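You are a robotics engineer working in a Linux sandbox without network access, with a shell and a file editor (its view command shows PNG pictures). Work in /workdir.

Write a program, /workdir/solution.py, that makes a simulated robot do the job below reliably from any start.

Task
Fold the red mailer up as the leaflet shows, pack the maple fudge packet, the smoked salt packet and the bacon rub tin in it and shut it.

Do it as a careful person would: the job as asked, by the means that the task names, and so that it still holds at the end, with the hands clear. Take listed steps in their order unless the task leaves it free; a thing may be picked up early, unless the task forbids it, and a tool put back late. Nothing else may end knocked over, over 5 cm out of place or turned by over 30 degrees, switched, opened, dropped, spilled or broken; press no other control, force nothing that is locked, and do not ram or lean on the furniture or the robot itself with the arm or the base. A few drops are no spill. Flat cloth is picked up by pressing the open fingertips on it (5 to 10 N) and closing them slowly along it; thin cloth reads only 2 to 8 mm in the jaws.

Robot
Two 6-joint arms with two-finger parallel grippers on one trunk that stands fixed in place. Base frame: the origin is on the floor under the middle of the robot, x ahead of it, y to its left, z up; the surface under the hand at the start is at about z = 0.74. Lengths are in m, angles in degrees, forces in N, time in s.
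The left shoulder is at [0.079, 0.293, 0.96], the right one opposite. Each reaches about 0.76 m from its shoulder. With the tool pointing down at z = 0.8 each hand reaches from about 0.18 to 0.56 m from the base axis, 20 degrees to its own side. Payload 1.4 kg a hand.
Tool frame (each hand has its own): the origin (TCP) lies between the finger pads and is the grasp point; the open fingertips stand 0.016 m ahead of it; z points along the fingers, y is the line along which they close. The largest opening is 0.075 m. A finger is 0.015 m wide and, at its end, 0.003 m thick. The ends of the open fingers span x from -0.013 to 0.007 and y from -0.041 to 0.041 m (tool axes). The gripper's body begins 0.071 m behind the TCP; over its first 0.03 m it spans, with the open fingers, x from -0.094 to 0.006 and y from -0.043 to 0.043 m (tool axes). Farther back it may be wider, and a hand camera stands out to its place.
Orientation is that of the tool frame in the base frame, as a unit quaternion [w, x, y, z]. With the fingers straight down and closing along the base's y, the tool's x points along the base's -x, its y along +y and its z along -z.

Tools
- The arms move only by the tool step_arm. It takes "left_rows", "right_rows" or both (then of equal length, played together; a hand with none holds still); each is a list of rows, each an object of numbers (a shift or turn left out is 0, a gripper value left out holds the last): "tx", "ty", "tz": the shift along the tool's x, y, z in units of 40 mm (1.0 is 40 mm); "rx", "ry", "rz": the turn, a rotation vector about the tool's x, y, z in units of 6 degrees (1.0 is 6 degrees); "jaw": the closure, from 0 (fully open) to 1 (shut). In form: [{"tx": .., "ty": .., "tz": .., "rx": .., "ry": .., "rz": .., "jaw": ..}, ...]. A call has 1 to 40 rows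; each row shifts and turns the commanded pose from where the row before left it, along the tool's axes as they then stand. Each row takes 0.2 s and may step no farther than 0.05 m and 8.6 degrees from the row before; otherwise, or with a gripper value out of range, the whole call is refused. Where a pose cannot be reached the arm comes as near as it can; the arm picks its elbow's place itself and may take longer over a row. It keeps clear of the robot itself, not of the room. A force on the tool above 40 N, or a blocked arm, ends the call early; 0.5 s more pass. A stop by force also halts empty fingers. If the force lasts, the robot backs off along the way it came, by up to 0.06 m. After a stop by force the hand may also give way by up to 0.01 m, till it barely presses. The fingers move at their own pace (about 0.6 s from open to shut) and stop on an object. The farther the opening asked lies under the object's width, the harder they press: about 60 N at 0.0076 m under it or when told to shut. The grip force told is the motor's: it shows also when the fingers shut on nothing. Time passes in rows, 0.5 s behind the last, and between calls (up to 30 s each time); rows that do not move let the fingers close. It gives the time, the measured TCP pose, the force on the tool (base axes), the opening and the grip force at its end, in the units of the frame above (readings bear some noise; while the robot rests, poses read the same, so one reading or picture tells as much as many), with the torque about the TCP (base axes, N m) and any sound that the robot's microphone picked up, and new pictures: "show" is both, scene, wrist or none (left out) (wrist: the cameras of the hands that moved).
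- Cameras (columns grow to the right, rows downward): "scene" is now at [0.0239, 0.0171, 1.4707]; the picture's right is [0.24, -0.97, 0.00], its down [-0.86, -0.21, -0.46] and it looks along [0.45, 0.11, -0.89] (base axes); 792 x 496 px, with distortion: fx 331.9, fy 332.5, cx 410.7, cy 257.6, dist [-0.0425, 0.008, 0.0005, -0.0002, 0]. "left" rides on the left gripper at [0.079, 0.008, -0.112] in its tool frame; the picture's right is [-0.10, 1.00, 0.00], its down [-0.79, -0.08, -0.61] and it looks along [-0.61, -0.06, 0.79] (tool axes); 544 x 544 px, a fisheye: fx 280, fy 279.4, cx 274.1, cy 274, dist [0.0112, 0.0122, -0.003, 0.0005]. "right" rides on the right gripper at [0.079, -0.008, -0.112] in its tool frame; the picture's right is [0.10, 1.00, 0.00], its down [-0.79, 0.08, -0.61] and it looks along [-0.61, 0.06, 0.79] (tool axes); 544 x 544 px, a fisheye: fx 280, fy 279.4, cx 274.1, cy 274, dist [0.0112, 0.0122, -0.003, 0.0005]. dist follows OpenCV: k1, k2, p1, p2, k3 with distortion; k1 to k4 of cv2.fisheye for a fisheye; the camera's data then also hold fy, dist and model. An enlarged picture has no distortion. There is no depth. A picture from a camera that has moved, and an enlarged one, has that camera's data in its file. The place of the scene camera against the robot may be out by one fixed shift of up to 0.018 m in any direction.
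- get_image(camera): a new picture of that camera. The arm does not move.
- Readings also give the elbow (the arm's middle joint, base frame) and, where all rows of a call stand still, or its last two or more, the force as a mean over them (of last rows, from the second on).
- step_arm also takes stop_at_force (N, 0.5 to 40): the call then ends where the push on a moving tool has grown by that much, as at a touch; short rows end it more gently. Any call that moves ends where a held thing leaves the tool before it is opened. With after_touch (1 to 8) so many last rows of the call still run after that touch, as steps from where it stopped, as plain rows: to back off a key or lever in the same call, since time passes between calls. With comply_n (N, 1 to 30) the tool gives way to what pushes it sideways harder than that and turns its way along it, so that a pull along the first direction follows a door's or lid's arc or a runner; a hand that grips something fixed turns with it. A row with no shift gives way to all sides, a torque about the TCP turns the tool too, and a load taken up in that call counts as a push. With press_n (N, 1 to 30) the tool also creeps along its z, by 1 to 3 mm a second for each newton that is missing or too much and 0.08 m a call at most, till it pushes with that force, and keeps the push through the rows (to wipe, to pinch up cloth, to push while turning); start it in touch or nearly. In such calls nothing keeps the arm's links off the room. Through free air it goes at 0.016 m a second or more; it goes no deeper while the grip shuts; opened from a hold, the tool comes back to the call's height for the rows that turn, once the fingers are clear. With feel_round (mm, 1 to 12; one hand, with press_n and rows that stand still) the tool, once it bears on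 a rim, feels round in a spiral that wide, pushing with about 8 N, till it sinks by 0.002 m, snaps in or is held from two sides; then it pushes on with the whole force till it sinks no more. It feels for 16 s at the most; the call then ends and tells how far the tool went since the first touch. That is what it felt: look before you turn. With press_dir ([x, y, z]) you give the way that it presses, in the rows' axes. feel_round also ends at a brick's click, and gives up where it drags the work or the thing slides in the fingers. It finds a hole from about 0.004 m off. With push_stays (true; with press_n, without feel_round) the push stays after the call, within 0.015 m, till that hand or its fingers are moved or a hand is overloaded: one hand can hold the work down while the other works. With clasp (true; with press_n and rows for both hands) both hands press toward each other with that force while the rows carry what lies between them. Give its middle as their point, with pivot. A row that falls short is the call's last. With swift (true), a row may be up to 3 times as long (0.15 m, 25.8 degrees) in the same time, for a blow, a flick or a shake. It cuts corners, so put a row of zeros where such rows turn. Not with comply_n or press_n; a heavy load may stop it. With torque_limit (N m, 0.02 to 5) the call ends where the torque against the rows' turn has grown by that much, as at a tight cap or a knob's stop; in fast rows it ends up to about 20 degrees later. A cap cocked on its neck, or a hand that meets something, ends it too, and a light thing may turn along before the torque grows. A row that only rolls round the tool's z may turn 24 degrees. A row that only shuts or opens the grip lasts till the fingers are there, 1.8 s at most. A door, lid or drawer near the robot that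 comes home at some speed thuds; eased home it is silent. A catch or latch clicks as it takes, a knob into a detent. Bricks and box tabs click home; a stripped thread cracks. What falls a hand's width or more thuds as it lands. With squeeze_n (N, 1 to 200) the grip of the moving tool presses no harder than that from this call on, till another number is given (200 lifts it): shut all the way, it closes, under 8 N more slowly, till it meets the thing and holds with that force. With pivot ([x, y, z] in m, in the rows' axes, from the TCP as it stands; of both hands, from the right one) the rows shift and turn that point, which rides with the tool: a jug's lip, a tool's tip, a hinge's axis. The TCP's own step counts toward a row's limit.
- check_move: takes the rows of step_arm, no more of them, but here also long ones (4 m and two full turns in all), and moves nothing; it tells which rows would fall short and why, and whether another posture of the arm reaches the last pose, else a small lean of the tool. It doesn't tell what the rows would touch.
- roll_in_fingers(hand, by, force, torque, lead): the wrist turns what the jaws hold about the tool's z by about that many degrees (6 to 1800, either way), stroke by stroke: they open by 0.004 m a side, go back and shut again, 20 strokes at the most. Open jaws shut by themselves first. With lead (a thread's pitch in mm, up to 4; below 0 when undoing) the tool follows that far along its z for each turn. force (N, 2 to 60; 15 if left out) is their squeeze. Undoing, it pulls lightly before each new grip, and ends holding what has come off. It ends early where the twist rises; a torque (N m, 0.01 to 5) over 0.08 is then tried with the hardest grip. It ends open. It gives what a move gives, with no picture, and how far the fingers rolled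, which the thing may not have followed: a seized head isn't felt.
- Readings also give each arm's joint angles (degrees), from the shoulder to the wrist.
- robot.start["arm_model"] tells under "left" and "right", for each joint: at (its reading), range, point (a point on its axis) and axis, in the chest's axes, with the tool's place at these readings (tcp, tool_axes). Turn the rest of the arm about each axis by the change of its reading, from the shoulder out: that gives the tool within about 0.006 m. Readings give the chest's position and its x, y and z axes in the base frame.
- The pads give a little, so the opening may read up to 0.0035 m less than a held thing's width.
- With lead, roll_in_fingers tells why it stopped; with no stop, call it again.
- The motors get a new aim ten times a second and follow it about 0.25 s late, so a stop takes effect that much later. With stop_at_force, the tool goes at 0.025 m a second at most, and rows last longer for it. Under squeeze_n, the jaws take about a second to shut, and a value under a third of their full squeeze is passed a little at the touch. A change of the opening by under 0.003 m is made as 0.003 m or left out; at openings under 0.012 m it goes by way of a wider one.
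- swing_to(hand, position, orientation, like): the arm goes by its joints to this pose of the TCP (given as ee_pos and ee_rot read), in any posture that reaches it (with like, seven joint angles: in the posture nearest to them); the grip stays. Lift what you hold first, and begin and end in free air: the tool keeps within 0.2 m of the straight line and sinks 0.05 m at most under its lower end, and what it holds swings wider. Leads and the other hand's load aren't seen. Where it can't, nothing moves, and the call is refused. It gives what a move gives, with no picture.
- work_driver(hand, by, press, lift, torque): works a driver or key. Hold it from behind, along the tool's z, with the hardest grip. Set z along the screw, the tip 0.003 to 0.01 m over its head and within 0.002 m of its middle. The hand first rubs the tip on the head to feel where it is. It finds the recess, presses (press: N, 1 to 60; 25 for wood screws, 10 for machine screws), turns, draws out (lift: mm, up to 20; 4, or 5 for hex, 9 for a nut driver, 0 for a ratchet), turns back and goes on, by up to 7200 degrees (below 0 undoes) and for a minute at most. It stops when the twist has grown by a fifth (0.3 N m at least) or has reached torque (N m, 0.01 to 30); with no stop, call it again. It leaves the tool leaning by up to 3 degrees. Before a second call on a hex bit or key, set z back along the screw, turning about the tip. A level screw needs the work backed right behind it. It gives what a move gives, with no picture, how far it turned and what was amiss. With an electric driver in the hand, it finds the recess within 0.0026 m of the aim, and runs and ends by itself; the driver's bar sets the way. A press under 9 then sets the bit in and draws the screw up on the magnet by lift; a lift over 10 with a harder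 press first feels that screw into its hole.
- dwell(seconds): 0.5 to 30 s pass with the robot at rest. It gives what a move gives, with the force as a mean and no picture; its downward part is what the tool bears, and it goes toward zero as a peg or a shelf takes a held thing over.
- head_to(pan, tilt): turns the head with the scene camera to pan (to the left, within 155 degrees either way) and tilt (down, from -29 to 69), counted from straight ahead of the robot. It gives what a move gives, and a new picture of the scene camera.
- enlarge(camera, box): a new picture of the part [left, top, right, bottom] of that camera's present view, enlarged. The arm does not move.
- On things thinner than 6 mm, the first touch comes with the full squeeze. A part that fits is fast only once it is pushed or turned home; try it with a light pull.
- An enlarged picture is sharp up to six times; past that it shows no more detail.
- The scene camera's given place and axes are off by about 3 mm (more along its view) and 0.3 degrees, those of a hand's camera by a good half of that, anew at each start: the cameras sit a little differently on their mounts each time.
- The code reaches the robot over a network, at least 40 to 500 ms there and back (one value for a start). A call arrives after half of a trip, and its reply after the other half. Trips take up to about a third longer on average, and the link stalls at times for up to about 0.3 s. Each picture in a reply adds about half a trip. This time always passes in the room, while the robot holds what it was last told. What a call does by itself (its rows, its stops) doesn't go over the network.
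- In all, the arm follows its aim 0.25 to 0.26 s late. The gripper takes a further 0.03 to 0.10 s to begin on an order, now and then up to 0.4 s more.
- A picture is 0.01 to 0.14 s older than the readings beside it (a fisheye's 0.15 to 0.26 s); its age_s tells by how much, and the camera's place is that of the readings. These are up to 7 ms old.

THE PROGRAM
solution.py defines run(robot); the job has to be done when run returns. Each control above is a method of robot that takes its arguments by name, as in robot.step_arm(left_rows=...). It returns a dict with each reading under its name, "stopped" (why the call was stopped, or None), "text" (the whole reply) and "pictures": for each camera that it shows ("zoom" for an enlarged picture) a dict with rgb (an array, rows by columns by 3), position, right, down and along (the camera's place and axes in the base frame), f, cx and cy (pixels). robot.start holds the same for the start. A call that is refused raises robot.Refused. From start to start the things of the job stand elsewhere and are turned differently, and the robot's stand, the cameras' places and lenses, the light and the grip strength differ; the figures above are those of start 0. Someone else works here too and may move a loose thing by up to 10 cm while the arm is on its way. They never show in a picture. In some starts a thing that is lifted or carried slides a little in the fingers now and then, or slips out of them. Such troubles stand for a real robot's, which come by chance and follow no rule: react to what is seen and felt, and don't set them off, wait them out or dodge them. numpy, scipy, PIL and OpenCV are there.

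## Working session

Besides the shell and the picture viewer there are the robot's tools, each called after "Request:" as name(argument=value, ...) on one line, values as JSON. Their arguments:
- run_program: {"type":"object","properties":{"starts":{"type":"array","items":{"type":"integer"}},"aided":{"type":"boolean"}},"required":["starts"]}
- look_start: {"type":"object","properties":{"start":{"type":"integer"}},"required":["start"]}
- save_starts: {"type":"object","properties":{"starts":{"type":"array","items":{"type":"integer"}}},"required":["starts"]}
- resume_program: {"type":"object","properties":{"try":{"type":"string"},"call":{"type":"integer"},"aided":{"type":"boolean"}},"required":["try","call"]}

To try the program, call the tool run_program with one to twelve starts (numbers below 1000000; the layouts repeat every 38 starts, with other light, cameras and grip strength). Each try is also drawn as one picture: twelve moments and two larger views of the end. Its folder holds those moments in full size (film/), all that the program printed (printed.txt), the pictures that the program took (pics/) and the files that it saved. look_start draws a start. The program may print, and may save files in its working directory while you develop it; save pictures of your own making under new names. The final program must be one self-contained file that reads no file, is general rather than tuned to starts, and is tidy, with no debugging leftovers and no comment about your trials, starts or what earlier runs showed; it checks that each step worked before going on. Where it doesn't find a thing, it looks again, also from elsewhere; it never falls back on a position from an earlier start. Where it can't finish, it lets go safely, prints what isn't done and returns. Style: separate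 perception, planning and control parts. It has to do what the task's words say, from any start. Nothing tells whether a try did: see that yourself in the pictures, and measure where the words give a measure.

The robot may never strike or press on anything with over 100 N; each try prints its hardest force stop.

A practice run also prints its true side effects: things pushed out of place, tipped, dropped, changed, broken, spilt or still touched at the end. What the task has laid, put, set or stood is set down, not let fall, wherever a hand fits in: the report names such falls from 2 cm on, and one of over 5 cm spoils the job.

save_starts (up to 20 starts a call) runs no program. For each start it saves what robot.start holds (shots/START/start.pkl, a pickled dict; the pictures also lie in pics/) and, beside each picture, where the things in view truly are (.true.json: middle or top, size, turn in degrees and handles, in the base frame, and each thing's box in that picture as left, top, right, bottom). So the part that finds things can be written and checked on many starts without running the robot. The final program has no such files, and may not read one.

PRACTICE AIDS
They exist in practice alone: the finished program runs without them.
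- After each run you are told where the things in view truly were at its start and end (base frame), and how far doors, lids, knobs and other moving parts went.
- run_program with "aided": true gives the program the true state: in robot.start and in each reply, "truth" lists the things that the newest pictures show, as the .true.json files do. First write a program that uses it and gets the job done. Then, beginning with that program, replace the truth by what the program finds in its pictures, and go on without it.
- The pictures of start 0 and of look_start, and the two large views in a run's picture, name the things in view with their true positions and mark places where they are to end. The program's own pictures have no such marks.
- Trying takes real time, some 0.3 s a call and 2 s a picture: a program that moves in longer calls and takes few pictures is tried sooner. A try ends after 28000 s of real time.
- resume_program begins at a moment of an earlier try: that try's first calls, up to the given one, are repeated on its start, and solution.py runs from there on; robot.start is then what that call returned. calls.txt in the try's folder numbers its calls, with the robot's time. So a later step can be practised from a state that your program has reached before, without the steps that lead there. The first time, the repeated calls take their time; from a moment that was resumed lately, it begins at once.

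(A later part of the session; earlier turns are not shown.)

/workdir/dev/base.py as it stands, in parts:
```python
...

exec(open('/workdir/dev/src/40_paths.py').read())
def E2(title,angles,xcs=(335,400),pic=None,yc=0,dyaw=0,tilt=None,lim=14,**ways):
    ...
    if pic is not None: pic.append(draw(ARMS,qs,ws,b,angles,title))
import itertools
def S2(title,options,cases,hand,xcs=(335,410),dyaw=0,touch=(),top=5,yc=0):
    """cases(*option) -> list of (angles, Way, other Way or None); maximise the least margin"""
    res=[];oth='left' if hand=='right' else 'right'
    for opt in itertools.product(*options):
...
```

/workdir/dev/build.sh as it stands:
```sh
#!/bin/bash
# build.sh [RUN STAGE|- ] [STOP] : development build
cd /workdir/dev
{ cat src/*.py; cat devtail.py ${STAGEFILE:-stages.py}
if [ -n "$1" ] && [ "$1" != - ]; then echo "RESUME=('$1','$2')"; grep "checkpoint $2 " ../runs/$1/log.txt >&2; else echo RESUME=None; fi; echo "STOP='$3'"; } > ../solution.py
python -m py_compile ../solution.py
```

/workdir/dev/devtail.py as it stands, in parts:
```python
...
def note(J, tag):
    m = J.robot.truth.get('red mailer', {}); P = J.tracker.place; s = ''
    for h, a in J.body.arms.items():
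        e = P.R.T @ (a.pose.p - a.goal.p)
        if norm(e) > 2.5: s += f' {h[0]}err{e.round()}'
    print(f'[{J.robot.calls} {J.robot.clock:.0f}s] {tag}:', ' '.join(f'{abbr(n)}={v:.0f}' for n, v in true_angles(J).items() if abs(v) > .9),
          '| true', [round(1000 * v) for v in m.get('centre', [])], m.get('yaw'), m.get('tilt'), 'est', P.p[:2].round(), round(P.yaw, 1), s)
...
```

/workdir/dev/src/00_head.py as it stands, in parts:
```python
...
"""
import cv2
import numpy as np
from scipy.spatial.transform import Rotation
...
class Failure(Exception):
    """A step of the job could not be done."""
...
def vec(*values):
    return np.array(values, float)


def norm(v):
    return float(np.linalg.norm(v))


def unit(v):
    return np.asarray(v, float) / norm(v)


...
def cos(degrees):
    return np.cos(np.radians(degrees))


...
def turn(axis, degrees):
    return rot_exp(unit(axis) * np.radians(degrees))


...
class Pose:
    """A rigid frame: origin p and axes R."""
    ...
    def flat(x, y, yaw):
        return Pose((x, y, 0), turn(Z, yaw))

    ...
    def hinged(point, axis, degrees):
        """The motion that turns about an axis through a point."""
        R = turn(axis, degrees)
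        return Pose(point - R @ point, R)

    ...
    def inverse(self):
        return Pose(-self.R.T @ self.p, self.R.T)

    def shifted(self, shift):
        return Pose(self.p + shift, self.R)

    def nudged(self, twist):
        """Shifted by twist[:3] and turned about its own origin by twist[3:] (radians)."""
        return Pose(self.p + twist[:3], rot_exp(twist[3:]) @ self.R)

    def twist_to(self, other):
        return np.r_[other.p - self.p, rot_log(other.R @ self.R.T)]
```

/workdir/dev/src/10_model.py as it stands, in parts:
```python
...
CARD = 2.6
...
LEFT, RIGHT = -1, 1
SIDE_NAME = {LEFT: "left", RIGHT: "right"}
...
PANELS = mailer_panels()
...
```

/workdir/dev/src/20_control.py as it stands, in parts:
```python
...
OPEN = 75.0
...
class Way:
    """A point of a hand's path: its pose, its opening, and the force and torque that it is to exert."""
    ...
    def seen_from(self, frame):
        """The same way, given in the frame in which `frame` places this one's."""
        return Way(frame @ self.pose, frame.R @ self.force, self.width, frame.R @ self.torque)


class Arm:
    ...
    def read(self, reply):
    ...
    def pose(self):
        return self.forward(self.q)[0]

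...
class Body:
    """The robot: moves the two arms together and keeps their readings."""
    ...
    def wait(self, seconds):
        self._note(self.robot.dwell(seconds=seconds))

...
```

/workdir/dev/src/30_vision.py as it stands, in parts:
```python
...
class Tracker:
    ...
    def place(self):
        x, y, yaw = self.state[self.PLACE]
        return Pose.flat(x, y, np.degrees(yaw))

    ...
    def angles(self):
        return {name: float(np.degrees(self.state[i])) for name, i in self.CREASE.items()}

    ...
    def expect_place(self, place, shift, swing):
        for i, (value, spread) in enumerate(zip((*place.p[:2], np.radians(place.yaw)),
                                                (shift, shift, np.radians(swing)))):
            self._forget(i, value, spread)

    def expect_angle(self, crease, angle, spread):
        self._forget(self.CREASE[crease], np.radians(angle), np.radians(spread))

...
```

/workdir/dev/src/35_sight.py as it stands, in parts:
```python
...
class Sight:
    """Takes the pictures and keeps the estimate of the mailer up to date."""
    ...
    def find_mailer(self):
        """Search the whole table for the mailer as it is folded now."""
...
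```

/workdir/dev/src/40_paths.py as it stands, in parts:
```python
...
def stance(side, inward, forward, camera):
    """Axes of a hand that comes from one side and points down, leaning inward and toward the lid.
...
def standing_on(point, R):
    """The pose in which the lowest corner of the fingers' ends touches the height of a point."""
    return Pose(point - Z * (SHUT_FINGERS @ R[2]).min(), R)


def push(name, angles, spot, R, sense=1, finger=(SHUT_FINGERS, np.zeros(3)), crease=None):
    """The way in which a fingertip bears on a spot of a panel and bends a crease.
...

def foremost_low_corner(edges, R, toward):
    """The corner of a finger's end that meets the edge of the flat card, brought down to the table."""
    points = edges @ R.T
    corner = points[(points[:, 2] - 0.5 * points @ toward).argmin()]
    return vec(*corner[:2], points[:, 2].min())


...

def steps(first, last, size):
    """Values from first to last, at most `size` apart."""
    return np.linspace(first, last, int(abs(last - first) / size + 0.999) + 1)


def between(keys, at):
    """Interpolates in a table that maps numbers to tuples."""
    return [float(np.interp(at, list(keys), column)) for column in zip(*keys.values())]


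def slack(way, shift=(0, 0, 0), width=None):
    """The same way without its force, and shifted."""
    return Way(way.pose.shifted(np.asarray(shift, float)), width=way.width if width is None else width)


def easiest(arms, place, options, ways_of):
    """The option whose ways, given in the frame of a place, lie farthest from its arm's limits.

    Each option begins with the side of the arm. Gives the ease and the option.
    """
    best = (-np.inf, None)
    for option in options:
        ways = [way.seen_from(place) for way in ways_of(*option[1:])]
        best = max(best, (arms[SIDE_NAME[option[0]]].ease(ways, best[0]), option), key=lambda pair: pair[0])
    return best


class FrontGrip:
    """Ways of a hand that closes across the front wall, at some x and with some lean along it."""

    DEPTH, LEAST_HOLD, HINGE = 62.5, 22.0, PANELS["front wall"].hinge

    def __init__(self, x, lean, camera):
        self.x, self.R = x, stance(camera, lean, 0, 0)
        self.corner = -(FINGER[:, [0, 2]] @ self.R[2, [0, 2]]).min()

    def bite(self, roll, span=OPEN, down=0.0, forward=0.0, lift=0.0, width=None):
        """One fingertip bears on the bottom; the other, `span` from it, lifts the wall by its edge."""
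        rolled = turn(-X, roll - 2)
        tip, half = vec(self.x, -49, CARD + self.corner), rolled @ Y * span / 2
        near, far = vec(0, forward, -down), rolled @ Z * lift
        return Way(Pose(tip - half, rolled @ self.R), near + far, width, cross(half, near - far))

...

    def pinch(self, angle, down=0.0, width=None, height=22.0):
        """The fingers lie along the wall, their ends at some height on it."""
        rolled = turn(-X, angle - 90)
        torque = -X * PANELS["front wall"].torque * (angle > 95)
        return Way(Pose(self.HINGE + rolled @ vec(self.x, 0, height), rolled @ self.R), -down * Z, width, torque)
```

```bash
cd /workdir/dev; python3 - <<'E'
p='src/00_head.py'; s=open(p).read()
s=s.replace("import cv2\n","import itertools\n\nimport cv2\n")
open(p,'w').write(s)
p='src/40_paths.py'; s=open(p).read()
a=s.index("def foremost_low_corner"); b=s.index("def steps(")
s=s[:a]+s[b:]
s=s.replace('''    def __init__(self, x, lean, camera):
        self.x, self.R = x, stance(camera, lean, 0, 0)
''','''    def __init__(self, side, x, lean, camera):
        self.side, self.x, self.R = side, x, stance(camera, lean, 0, 0)
''').replace("height=22.0","height=24.0")
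a=s.index("def easiest("); b=s.index("class FrontGrip")
s=s[:a]+s[b:]
s+='''def front_grips():
    return [FrontGrip(*option) for option in itertools.product((LEFT, RIGHT), (-70, -32, 32, 70), (0, 15, 30), (-1, 1))]


def easiest(arms, options, ways_of):
    """The option whose ways lie farthest from the limits of the arm on its side, and that ease."""
    best, most = None, -np.inf
    for option in options:
        ease = arms[SIDE_NAME[option.side]].ease(ways_of(option), most)
        if ease > most:
            best, most = option, ease
    return best, most


def route(first, last):
    """Places of the mailer on its way from one to another."""
    twist = first.twist_to(last)
    count = int(max(norm(twist[:3]) / 40, np.degrees(norm(twist[3:])) / 12)) + 2
    return [first.nudged(twist * share) for share in np.linspace(0, 1, count)]


def farthest_carry(arms, places, favourite):
    """The grip on the front wall that takes the mailer farthest along these places, and those it gets to."""
    for count in range(len(places), 1, -1):
        def ways_of(grip):
            return [grip.pinch(90, width=2).seen_from(place) for place in places[:count]] + [
                grip.pinch(90, width=OPEN, height=90).seen_from(place) for place in (places[0], places[count - 1])]

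        for grips in ([favourite], front_grips()):
            grip, ease = easiest(arms, grips, ways_of)
            if ease > (2 if count > 2 else -3):
                return grip, places[:count]
    raise Failure("no hand reaches the front wall")


'''
open(p,'w').write(s)
E
cat > src/50_job.py <<'E'
class Hands:
    """Moves the hands in the mailer's frame, and holds the mailer with one of them."""

    def __init__(self, robot):
        self.body = Body(robot)
        self.sight = Sight(robot, self.body.arms)
        self.tracker = self.sight.tracker

    def arm(self, side):
        return self.body.arms[SIDE_NAME[side]]

    def _in_world(self, paths):
        return {SIDE_NAME[side]: [way.seen_from(self.tracker.place) for way in ways] for side, ways in paths.items()}

    def move(self, side, ways, **pace):
        self.body.move(self._in_world({side: ways}), **pace)

    def travel(self, paths):
        self.body.travel(self._in_world(paths))

    def goal(self, side):
        """Where a hand was sent last."""
        return Way(self.tracker.place.inverse() @ self.arm(side).goal)

    def look(self, side, shift=2.0, swing=1.0):
        self.sight.look(SIDE_NAME[side], shift, swing)

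    def stand_by(self, *sides):
        """Take hands aside, where they leave the view of the table free."""
        self.body.travel({SIDE_NAME[side]: [Way(Pose((290, -side * 400, 210), turn(Z, -90) @ stance(side, 10, 0, -60)))]
                          for side in sides})

    def come_to(self, side, way):
        """Take a hand to a way in free air, and there correct its place by its own camera."""
        self.travel({side: [way]})
        self.look(side)

    def withdraw(self, side, *shifts, width=None):
        """Ease off and leave along these shifts."""
        here = self.goal(side)
        ways = [slack(here, width=width)] + [slack(here, shift) for shift in np.cumsum(shifts, 0)]
        self.move(side, ways, step=18, rest=0)

    def press(self, side, spot, R, force, width=0):
        """Hold the flat card down with the fingertips."""
        touch = Way(standing_on(vec(*spot, CARD), R), width=width)
        self.travel({side: [slack(touch, 110 * Z)]})
        self.move(side, [slack(touch, 40 * Z)], step=20, rest=2)
        self.look(side)
        self.move(side, [slack(touch, 8 * Z), touch, Way(touch.pose, -force * Z)], step=8)

    def pinch(self, grip):
        """Take the front wall between the fingers."""
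        side = grip.side
        self.come_to(side, grip.pinch(90, width=70, height=95))
        self.move(side, [grip.pinch(90, height=55), grip.pinch(90)], rest=2)
        self.move(side, [grip.pinch(90, width=0)], rest=3)
        if self.arm(side).width < 1:
            raise Failure("the front wall is not between the fingers")

    def let_go(self, grip):
        """Open the fingers on the front wall and lift the hand."""
        self.move(grip.side, [grip.pinch(90), grip.pinch(90, width=60)], rest=1)
        self.withdraw(grip.side, 75 * Z)


class Job:
    MAIN_GRIP = FrontGrip(RIGHT, 32, 32, RIGHT)

    def __init__(self, robot):
        self.robot, self.hands = robot, Hands(robot)
        self.body, self.sight, self.tracker = self.hands.body, self.hands.sight, self.hands.tracker

    def angle(self, crease):
        return self.tracker.angles[crease]

    def survey(self):
        self.robot.head_to(pan=0, tilt=62)
        self.hands.stand_by(LEFT, RIGHT)
        if not self.sight.find_mailer():
            raise Failure("the mailer was not found")

    def raise_front_wall(self):
        """Work the flat front wall up with one hand, in bites that each take a deeper hold of it."""
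        hands, roll, down, forward = self.hands, 28, 23, 7

        def ways_of(grip):
            ways = [grip.pinch(90 + roll, 6, 0, 35), grip.bite(0, OPEN, down, forward, width=OPEN),
                    grip.bite(roll, 66, down, 2, 5.5, 66), grip.pinch(90, 0, OPEN, 90)]
            return [way.seen_from(self.tracker.place) for way in ways]

        grip, ease = easiest(self.body.arms, front_grips(), ways_of)
        side = grip.side
        hands.come_to(side, slack(grip.bite(0), 90 * Z, OPEN))
        for _ in range(6):
            hands.move(side, [slack(grip.bite(0), (25 + self.angle("front wall") / 2) * Z, OPEN)], rest=2)
            hands.look(side)
            first = self.angle("front wall")
            self.note(f"bite {first:.1f}")
            if first > 45:
                hands.withdraw(side, 50 * Z)
                return
            span = 66 * cos(first)
            hands.move(side, [slack(grip.bite(0), 6 * Z), grip.bite(0), grip.bite(0, OPEN, down, 0, -2)], step=8, rest=2)
            hands.move(side, [grip.bite(0, span + 2, down, forward, -1, span - 8)], rest=4, squeeze_n=18)
            hands.move(side, [grip.bite(angle, span, down, forward * (1 - angle / 40), min(5.5, 2 * angle))
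                              for angle in (1, 2, 3.5, 6, 9, 13, 18, 23, roll)])
            climb = grip.climb(first, roll, 14) if first > 5 else []
            if climb:
                hands.move(side, climb, rest=2, squeeze_n=200)
            self.body.wait(3)
            hands.move(side, [slack(way, width=min(way.width + 30, OPEN)) for way in climb[::-2]]
                       + [grip.bite(angle, width=OPEN) for angle in (24, 12, 2)], step=20, rest=0, squeeze_n=200)
            self.tracker.expect_angle("front wall", float(np.interp(first, [0, 10, 21], [10, 25, 62])), 9)
        raise Failure("the front wall could not be raised")

    def shift_mailer(self, goal, last_grip):
        """Slide the mailer by its front wall to a place. It ends held with the last grip."""
        hands = self.hands
        for _ in range(5):
            grip, places = farthest_carry(self.body.arms, route(self.tracker.place, goal), last_grip)
            hands.pinch(grip)
            ways = [slack(grip.pinch(90), 6 * Z).seen_from(place) for place in places]
            self.body.move({SIDE_NAME[grip.side]: ways + [grip.pinch(90).seen_from(places[-1])]}, step=16, swing=4, rest=2)
            self.tracker.expect_place(places[-1], 6, 3)
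            self.note(f"carried {grip.side} {grip.x} {len(places)}")
            if grip is last_grip and norm(places[-1].twist_to(goal)) < 1e-3:
                return
            hands.let_go(grip)
            hands.stand_by(grip.side)
            self.sight.look("scene")
        raise Failure("the mailer could not be brought to its place")

    def crease_front_wall(self):
        """With the front wall in the main grip, bend it well past upright so that it stays up."""
        grip = self.MAIN_GRIP
        self.hands.move(RIGHT, [grip.pinch(angle, 6) for angle in steps(90, 146, 8)], rest=2)
        self.note("overbent")
        self.body.wait(8)
        self.hands.move(RIGHT, [grip.pinch(angle, 3) for angle in (130, 115, 100, 90)], swing=7, rest=2)
        self.tracker.expect_angle("front wall", 90, 3)

    def start_back_wall(self):
        """With the front wall in the main grip, tip the bottom up while the other hand holds the back wall."""
        hands, grip = self.hands, self.MAIN_GRIP
        hands.press(LEFT, (-66, 74), stance(LEFT, 30, 0, 0), 19)

        def tipped(angle, lift):
            way = grip.pinch(90 - angle / 6, -lift)
            return way.seen_from(Pose.hinged(PANELS["back wall"].hinge, -X, angle))

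        hands.move(RIGHT, [tipped(angle, 3) for angle in steps(0, 34, 6)], rest=2)
        self.note("tipped")
        self.body.wait(6)
        hands.move(RIGHT, [tipped(angle, 0) for angle in (24, 12)], rest=0)
        hands.withdraw(LEFT, 50 * Z, 60 * Z - 50 * X)
        hands.let_go(grip)
        self.tracker.expect_angle("back wall", 12, 5)

    def lift_back_wall(self):
        """Wedge a finger under the lid's wing and lift it, while the other hand holds the bottom."""
        hands, last = self.hands, 86
        hands.press(LEFT, (-45, -4), stance(LEFT, 15, 15, 0), 18)

        def way(angle):
            R = stance(RIGHT, *between({13: (54, 0, -90), 30: (58, -5, -90), 60: (58, -20, -90)}, angle))
            return push("right lid wing", {"back wall": angle}, (118, 186), R, crease="back wall")

        floor = standing_on(vec(118, 188, 1), way(0).pose.R)
        hands.come_to(RIGHT, Way(floor.shifted(50 * X + 50 * Z), width=0))
        self.note(f"wedge {self.angle('back wall'):.1f}")
        hands.move(RIGHT, [Way(floor.shifted(45 * X + 10 * Z)), Way(floor.shifted(35 * X + 2 * Z)), Way(floor, -2 * X)]
                   + [way(angle) for angle in steps(16, last, 7)], step=9, rest=2)
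        self.note("lifted")
        self.body.wait(6)
        hands.move(RIGHT, [slack(way(angle)) for angle in steps(last, 42, 15)], step=16, rest=0)
        hands.withdraw(RIGHT, 50 * X, 80 * Z + 20 * X)
        hands.withdraw(LEFT, 80 * Z, 40 * Z - 80 * X)
        self.tracker.expect_angle("back wall", 50, 6)

    def crease_back_wall(self):
        """Push the lid over till the back wall is well past upright, while the other hand holds a side."""
        hands, last = self.hands, 146
        hands.press(LEFT, (-200, 10), stance(LEFT, 20, 15, -70), 22)

        def way(angle):
            y, *lean = between({85: (262, 45, 0, -90), 100: (206, 35, -15, -90), 120: (172, 25, -15, -90),
                                146: (156, 20, -10, -90)}, angle)
            return push("tuck flap" if y > 229 else "lid", {"back wall": angle}, (25, y), stance(RIGHT, *lean),
                        crease="back wall")

        first = self.angle("back wall")
        begin = slack(way(first), -18 * unit(way(first).force), 0)
        hands.come_to(RIGHT, slack(begin, 50 * Z + 20 * X))
        hands.move(RIGHT, [begin] + [way(angle) for angle in steps(first, last, 6)], step=12, rest=2)
        self.note("pushed")
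        self.body.wait(8)
        hands.move(RIGHT, [slack(way(angle)) for angle in steps(last, 78, 12)], step=18, rest=0)
        hands.withdraw(RIGHT, 50 * Z + 30 * X)
        hands.withdraw(LEFT, 90 * Z)
        self.tracker.expect_angle("back wall", 86, 6)


E
cat > stages.py <<'E'
def s_raise(J): J.survey(); J.raise_front_wall()
def s_front(J):
    J.shift_mailer(Pose.flat(400,0,-112),J.MAIN_GRIP); J.crease_front_wall()
def s_start(J): J.start_back_wall(); J.note('started')
def s_lift(J): J.lift_back_wall(); J.note('lift done')
def s_back(J):
    J.crease_back_wall(); J.hands.stand_by(LEFT,RIGHT); J.sight.look('scene'); J.note(f"done {J.angle('front wall'):.0f} {J.angle('back wall'):.0f}")
STAGES=[s_raise,s_front,s_start,s_lift,s_back]
E
./build.sh - -
```

```text
(no output)
```

Request:
run_program(starts=[17,9], aided=true)

```text
start 17: the program ran to its end; ended at 124 s after 52 calls; force stops 0; side effects: none; picture: runs/031_start17/film.png
truly, at the start (base frame, m): red mailer middle [0.456, 0.002, 0.741], turned -93.0 degrees; maple fudge packet middle [0.568, 0.217, 0.749], turned 133.0 degrees; red mailer inside top [0.46, 0.002, 0.743], turned -93.0 degrees; smoked salt packet middle [0.448, 0.338, 0.749], turned -59.0 degrees; bacon rub tin middle [0.681, -0.278, 0.749], turned 152.0 degrees; red mailer right front ear middle [0.364, -0.114, 0.741], turned to -0.0 degrees (shut 90.0, open 0.0); red mailer left front ear middle [0.375, 0.126, 0.741], turned to -0.0 degrees (shut 90.0, open 0.0); red mailer left inner wall middle [0.465, 0.201, 0.741], turned to 0.0 degrees (shut 90.0, open 0.0); red mailer left wall top middle [0.464, 0.167, 0.741], turned to 0.0 degrees (shut 90.0, open 0.0); red mailer front wall middle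 [0.369, 0.006, 0.741], turned to 0.0 degrees (shut 90.0, open 0.0); red mailer right outer wall middle [0.45, -0.128, 0.741], turned to -0.0 degrees (shut 90.0, open 0.0); red mailer right wall top middle [0.449, -0.163, 0.741], turned to 0.0 degrees (shut 90.0, open 0.0); red mailer left outer wall middle [0.462, 0.132, 0.741], turned to -0.0 degrees (shut 90.0, open 0.0); red mailer right inner wall middle [0.447, -0.197, 0.741], turned to 0.0 degrees (shut 90.0, open 0.0); red mailer right back ear middle [0.537, -0.122, 0.741], turned to 0.0 degrees (shut 90.0, open 0.0); red mailer left back ear middle [0.548, 0.118, 0.741], turned to 0.0 degrees (shut 90.0, open 0.0)
truly, at the end (base frame, m): red mailer middle [0.369, 0.0, 0.752], turned -109.0 degrees; maple fudge packet middle [0.571, 0.219, 0.749], turned 130.0 degrees; red mailer inside top [0.373, -0.002, 0.753], turned -109.0 degrees; smoked salt packet middle [0.448, 0.338, 0.749], turned -59.0 degrees; bacon rub tin middle [0.681, -0.278, 0.749], turned 152.0 degrees; red mailer front wall middle [0.32, 0.017, 0.793], turned to 85.5 degrees (shut 90.0, open 0.0); red mailer right front ear middle [0.279, -0.096, 0.792], turned to -5.2 degrees (shut 90.0, open 0.0); red mailer left front ear middle [0.357, 0.131, 0.792], turned to -5.2 degrees (shut 90.0, open 0.0); red mailer left outer wall middle [0.412, 0.123, 0.752], turned to 0.7 degrees (shut 90.0, open 0.0); red mailer left wall top middle [0.423, 0.156, 0.753], turned to 0.0 degrees (shut 90.0, open 0.0); red mailer left back ear middle [0.489, 0.085, 0.742], turned to 1.3 degrees (shut 90.0, open 0.0); red mailer right outer wall middle [0.327, -0.123, 0.752], turned to 0.1 degrees (shut 90.0, open 0.0); red mailer left inner wall middle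 [0.434, 0.188, 0.753], turned to 0.0 degrees (shut 90.0, open 0.0); red mailer back wall middle [0.452, -0.029, 0.742], turned to 10.5 degrees (shut 90.0, open 0.0); red mailer right wall top middle [0.316, -0.156, 0.752], turned to -0.0 degrees (shut 90.0, open 0.0); red mailer right inner wall middle [0.305, -0.189, 0.752], turned to -0.0 degrees (shut 90.0, open 0.0)
truly, parts that move: red mailer right front ear turns from 90 (shut) to 0 (open) degrees: -0 at the start, -16.7 to 0.1 on the way, -5.2 at the end; red mailer left front ear turns from 90 (shut) to 0 (open) degrees: -0 at the start, -16.7 to -0 on the way, -5.2 at the end; red mailer left inner wall turns from 90 (shut) to 0 (open) degrees: 0 at the start, 0 to 0 on the way, 0 at the end; red mailer left wall top turns from 90 (shut) to 0 (open) degrees: 0 at the start, 0 to 0 on the way, 0 at the end; red mailer front wall turns from 90 (shut) to 0 (open) degrees: 0 at the start, 0 to 143.9 on the way, 85.5 at the end; red mailer right outer wall turns from 90 (shut) to 0 (open) degrees: -0 at the start, -0 to 0.5 on the way, 0.1 at the end; red mailer right wall top turns from 90 (shut) to 0 (open) degrees: 0 at the start, 0 to 0 on the way, -0 at the end; red mailer left outer wall turns from 90 (shut) to 0 (open) degrees: -0 at the start, -0 to 4.2 on the way, 0.7 at the end

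start 9: the program ran to its end; ended at 19 s after 10 calls; force stops 1, the hardest at 40 N; side effects: gift box is still touched; picture: runs/031_start9/film.png
truly, at the start (base frame, m): red mailer middle [0.462, 0.016, 0.741], turned -105.0 degrees; maple fudge packet middle [0.426, 0.316, 0.749], turned -6.0 degrees; red mailer inside top [0.466, 0.015, 0.743], turned -105.0 degrees; smoked salt packet middle [0.605, 0.333, 0.749], turned -91.0 degrees; bacon rub tin middle [0.471, -0.324, 0.749], turned 26.0 degrees; red mailer right front ear middle [0.348, -0.078, 0.741], turned to -0.0 degrees (shut 90.0, open 0.0); red mailer right outer wall middle [0.429, -0.11, 0.741], turned to -0.0 degrees (shut 90.0, open 0.0); red mailer right wall top middle [0.42, -0.144, 0.741], turned to 0.0 degrees (shut 90.0, open 0.0); red mailer right inner wall middle [0.412, -0.177, 0.741], turned to 0.0 degrees (shut 90.0, open 0.0); red mailer front wall middle [0.377, 0.038, 0.741], turned to 0.0 degrees (shut 90.0, open 0.0); red mailer left front ear middle [0.408, 0.154, 0.741], turned to -0.0 degrees (shut 90.0, open 0.0); red mailer right back ear middle [0.516, -0.122, 0.741], turned to 0.0 degrees (shut 90.0, open 0.0); red mailer left wall top middle [0.503, 0.176, 0.741], turned to 0.0 degrees (shut 90.0, open 0.0); red mailer left outer wall middle [0.494, 0.142, 0.741], turned to -0.0 degrees (shut 90.0, open 0.0); red mailer left inner wall middle [0.512, 0.209, 0.741], turned to 0.0 degrees (shut 90.0, open 0.0); red mailer back wall middle [0.547, -0.006, 0.741], turned to -0.0 degrees (shut 90.0, open 0.0)
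truly, at the end (base frame, m): red mailer middle [0.462, 0.016, 0.742], turned -105.0 degrees; maple fudge packet middle [0.426, 0.316, 0.749], turned -6.0 degrees; red mailer inside top [0.465, 0.015, 0.743], turned -105.0 degrees; smoked salt packet middle [0.605, 0.333, 0.749], turned -91.0 degrees; bacon rub tin middle [0.471, -0.324, 0.749], turned 26.0 degrees; red mailer right front ear middle [0.348, -0.078, 0.742], turned to 0.0 degrees (shut 90.0, open 0.0); red mailer front wall middle [0.377, 0.038, 0.742], turned to 0.2 degrees (shut 90.0, open 0.0); red mailer right outer wall middle [0.429, -0.11, 0.742], turned to 0.2 degrees (shut 90.0, open 0.0); red mailer right wall top middle [0.42, -0.144, 0.742], turned to -0.0 degrees (shut 90.0, open 0.0); red mailer right inner wall middle [0.412, -0.177, 0.742], turned to -0.0 degrees (shut 90.0, open 0.0); red mailer right back ear middle [0.515, -0.122, 0.742], turned to 0.0 degrees (shut 90.0, open 0.0); red mailer back wall middle [0.547, -0.006, 0.742], turned to -0.0 degrees (shut 90.0, open 0.0); red mailer left front ear middle [0.408, 0.154, 0.742], turned to -0.0 degrees (shut 90.0, open 0.0); red mailer left outer wall middle [0.494, 0.142, 0.742], turned to -0.0 degrees (shut 90.0, open 0.0); red mailer left wall top middle [0.503, 0.176, 0.742], turned to -0.0 degrees (shut 90.0, open 0.0); red mailer left back ear middle [0.576, 0.11, 0.742], turned to -0.0 degrees (shut 90.0, open 0.0)
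truly, parts that move: red mailer right front ear turns from 90 (shut) to 0 (open) degrees: -0 at the start, -0 to -0 on the way, 0 at the end; red mailer right outer wall turns from 90 (shut) to 0 (open) degrees: -0 at the start, -0 to 0.2 on the way, 0.2 at the end; red mailer right wall top turns from 90 (shut) to 0 (open) degrees: 0 at the start, 0 to 0 on the way, -0 at the end; red mailer right inner wall turns from 90 (shut) to 0 (open) degrees: 0 at the start, 0 to 0 on the way, -0 at the end; red mailer front wall turns from 90 (shut) to 0 (open) degrees: 0 at the start, 0 to 0.2 on the way, 0.2 at the end; red mailer left front ear turns from 90 (shut) to 0 (open) degrees: -0 at the start, -0 to -0 on the way, -0 at the end; red mailer right back ear turns from 90 (shut) to 0 (open) degrees: 0 at the start, 0 to 0 on the way, 0 at the end; red mailer left wall top turns from 90 (shut) to 0 (open) degrees: 0 at the start, 0 to 0 on the way, -0 at the end
```

```bash
cd /workdir; tail -n 40 runs/031*/log.txt | cut -c1-200
```

```text
==> runs/031_start17/log.txt <==
[8 12s] bite 0.1:  | true [456, 2, 741] -93.0 0 est [474.   0.] -93.0  rerr[-0. -4. -2.]
[15 27s] bite 9.2: fw=9 | true [458, 2, 742] -93.0 0 est [474.   1.] -93.3  rerr[ 4. -1. -2.]
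[23 47s] bite 24.9: fw=24 | true [465, -1, 742] -93.0 0 est [480.  -0.] -93.1  lerr[ 2. -2.  0.] rerr[ 4.  1. -2.]
[31 68s] bite 62.8: fw=62 | true [466, -2, 742] -94.0 0 est [483.  -2.] -93.7  lerr[ 2. -2.  0.] rerr[0. 3. 2.]
=== checkpoint s_raise call 32
[37 78s] carried 1 32 4: fw=89 | true [384, 2, 742] -112.0 0 est [400.   0.] -112.0  lerr[ 2. -2.  1.] rerr[-5.  2.  4.]
[38 82s] overbent: rfe=-9 lfe=-9 fw=142 bw=1 | true [384, 2, 743] -112.0 1 est [400.   0.] -112.0  lerr[ 2. -2.  1.] rerr[-3.  5.  5.]
=== checkpoint s_front call 40
[45 106s] tipped: rfe=-5 lfe=-5 fw=84 low=4 lbe=1 bw=33 llw=1 | true [386, -1, 773] -111.0 33 est [388.   5.] -109.1  lerr[ -4. -10.  -4.] rerr[-2. 10.  3.]
[50 121s] started: rfe=-5 lfe=-5 fw=86 lbe=1 bw=10 llw=1 | true [369, 0, 752] -109.0 10 est [388.   5.] -109.1  lerr[-3. -1. -4.] rerr[-3.  6.  3.]
=== checkpoint s_start call 50
Traceback (most recent call last):
  File "solution.py", line 1299, in run
    f(J); checkpoint(J, f.__name__)
    ~^^^
  File "solution.py", line 1307, in s_lift
    def s_lift(J): J.lift_back_wall(); J.note('lift done')
                   ~~~~~~~~~~~~~~~~^^
  File "solution.py", line 1186, in lift_back_wall
    hands.press(LEFT, (-45, -4), stance(LEFT, 15, 15, 0), 18)
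    ~~~~~~~~~~~^^^^^^^^^^^^^^^^^^^^^^^^^^^^^^^^^^^^^^^^^^^^^^
  File "solution.py", line 1071, in press
    self.move(side, [slack(touch, 40 * Z)], step=20, rest=2)
    ~~~~~~~~~^^^^^^^^^^^^^^^^^^^^^^^^^^^^^^^^^^^^^^^^^^^^^^^
  File "solution.py", line 1039, in move
    self.body.move(self._in_world({side: ways}), **pace)
    ~~~~~~~~~~~~~~^^^^^^^^^^^^^^^^^^^^^^^^^^^^^^^^^^^^^^
  File "solution.py", line 466, in move
    self._play(rows, rest, **options)
    ~~~~~~~~~~^^^^^^^^^^^^^^^^^^^^^^^
  File "solution.py", line 492, in _play
    raise Blocked(f"the {hand} hand fell short")
<run_path>.Blocked: the left hand fell short
[52 124s] end: rfe=-5 lfe=-5 fw=86 lbe=1 bw=10 llw=1 | true [369, 0, 752] -109.0 10 est [388.   5.] -109.1  rerr[ 20. -17.  -6.]

==> runs/031_start9/log.txt <==
[8 14s] bite 0.1:  | true [462, 16, 741] -105.0 0 est [471.  19.] -104.2 
   STOPPED 10 stopped in row 1 (right hand): the force on the tool passed its limit at 40 N (the readings are from after the stop); the commanded pose is now the measured one
Traceback (most recent call last):
  File "solution.py", line 1299, in run
    f(J); checkpoint(J, f.__name__)
    ~^^^
  File "solution.py", line 1303, in s_raise
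    def s_raise(J): J.survey(); J.raise_front_wall()
                                ~~~~~~~~~~~~~~~~~~^^
  File "solution.py", line 1128, in raise_front_wall
    hands.move(side, [grip.bite(0, span + 2, down, forward, -1, span - 8)], rest=4, squeeze_n=18)
    ~~~~~~~~~~^^^^^^^^^^^^^^^^^^^^^^^^^^^^^^^^^^^^^^^^^^^^^^^^^^^^^^^^^^^^^^^^^^^^^^^^^^^^^^^^^^^
  File "solution.py", line 1039, in move
    self.body.move(self._in_world({side: ways}), **pace)
    ~~~~~~~~~~~~~~^^^^^^^^^^^^^^^^^^^^^^^^^^^^^^^^^^^^^^
  File "solution.py", line 466, in move
    self._play(rows, rest, **options)
    ~~~~~~~~~~^^^^^^^^^^^^^^^^^^^^^^^
  File "solution.py", line 488, in _play
    raise Blocked(reply["stopped"])
<run_path>.Blocked: stopped in row 1 (right hand): the force on the tool passed its limit at 40 N (the readings are from after the stop); the commanded pose is now the measured one
[10 19s] end:  | true [462, 16, 742] -105.0 0 est [471.  19.] -104.2 
```

```bash
cd /workdir; ls; ls dev dev/src; wc -l dev/src/* dev/*.py
```

```text
__pycache__
dev
pics
runs
shots
solution.py
start0
view
dev:
base.py
build.sh
ctl0.py
d1.py
d2.py
devtail.py
e1.py
e2.py
e3.py
f1.py
f2.py
fit0.py
g1.py
geo.py
geom.py
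k1.py
k2.py
k3.py
k4.py
lib0.py
mk0.sh
old
opt.py
rect.py
res.pkl
sheet.py
src
stages.py
summ.py
t1.py
t2.py
top.py
v1.py
v2.py
x1.py
x2.py
x3.py
x4.py

dev/src:
00_head.py
10_model.py
20_control.py
30_vision.py
35_sight.py
40_paths.py
50_job.py
   134 dev/src/00_head.py
   139 dev/src/10_model.py
   226 dev/src/20_control.py
   283 dev/src/30_vision.py
   106 dev/src/35_sight.py
   135 dev/src/40_paths.py
   203 dev/src/50_job.py
    66 dev/base.py
    99 dev/ctl0.py
     5 dev/d1.py
    21 dev/d2.py
    76 dev/devtail.py
    26 dev/e1.py
    13 dev/e2.py
    21 dev/e3.py
     8 dev/f1.py
     8 dev/f2.py
    39 dev/fit0.py
    12 dev/g1.py
    13 dev/geo.py
    63 dev/geom.py
    43 dev/k1.py
    25 dev/k2.py
    14 dev/k3.py
    22 dev/k4.py
    51 dev/lib0.py
    29 dev/opt.py
    15 dev/rect.py
    12 dev/sheet.py
     8 dev/stages.py
     8 dev/summ.py
    11 dev/t1.py
     5 dev/t2.py
    12 dev/top.py
    54 dev/v1.py
    27 dev/v2.py
    29 dev/x1.py
    48 dev/x2.py
    34 dev/x3.py
    32 dev/x4.py
  2175 total
```

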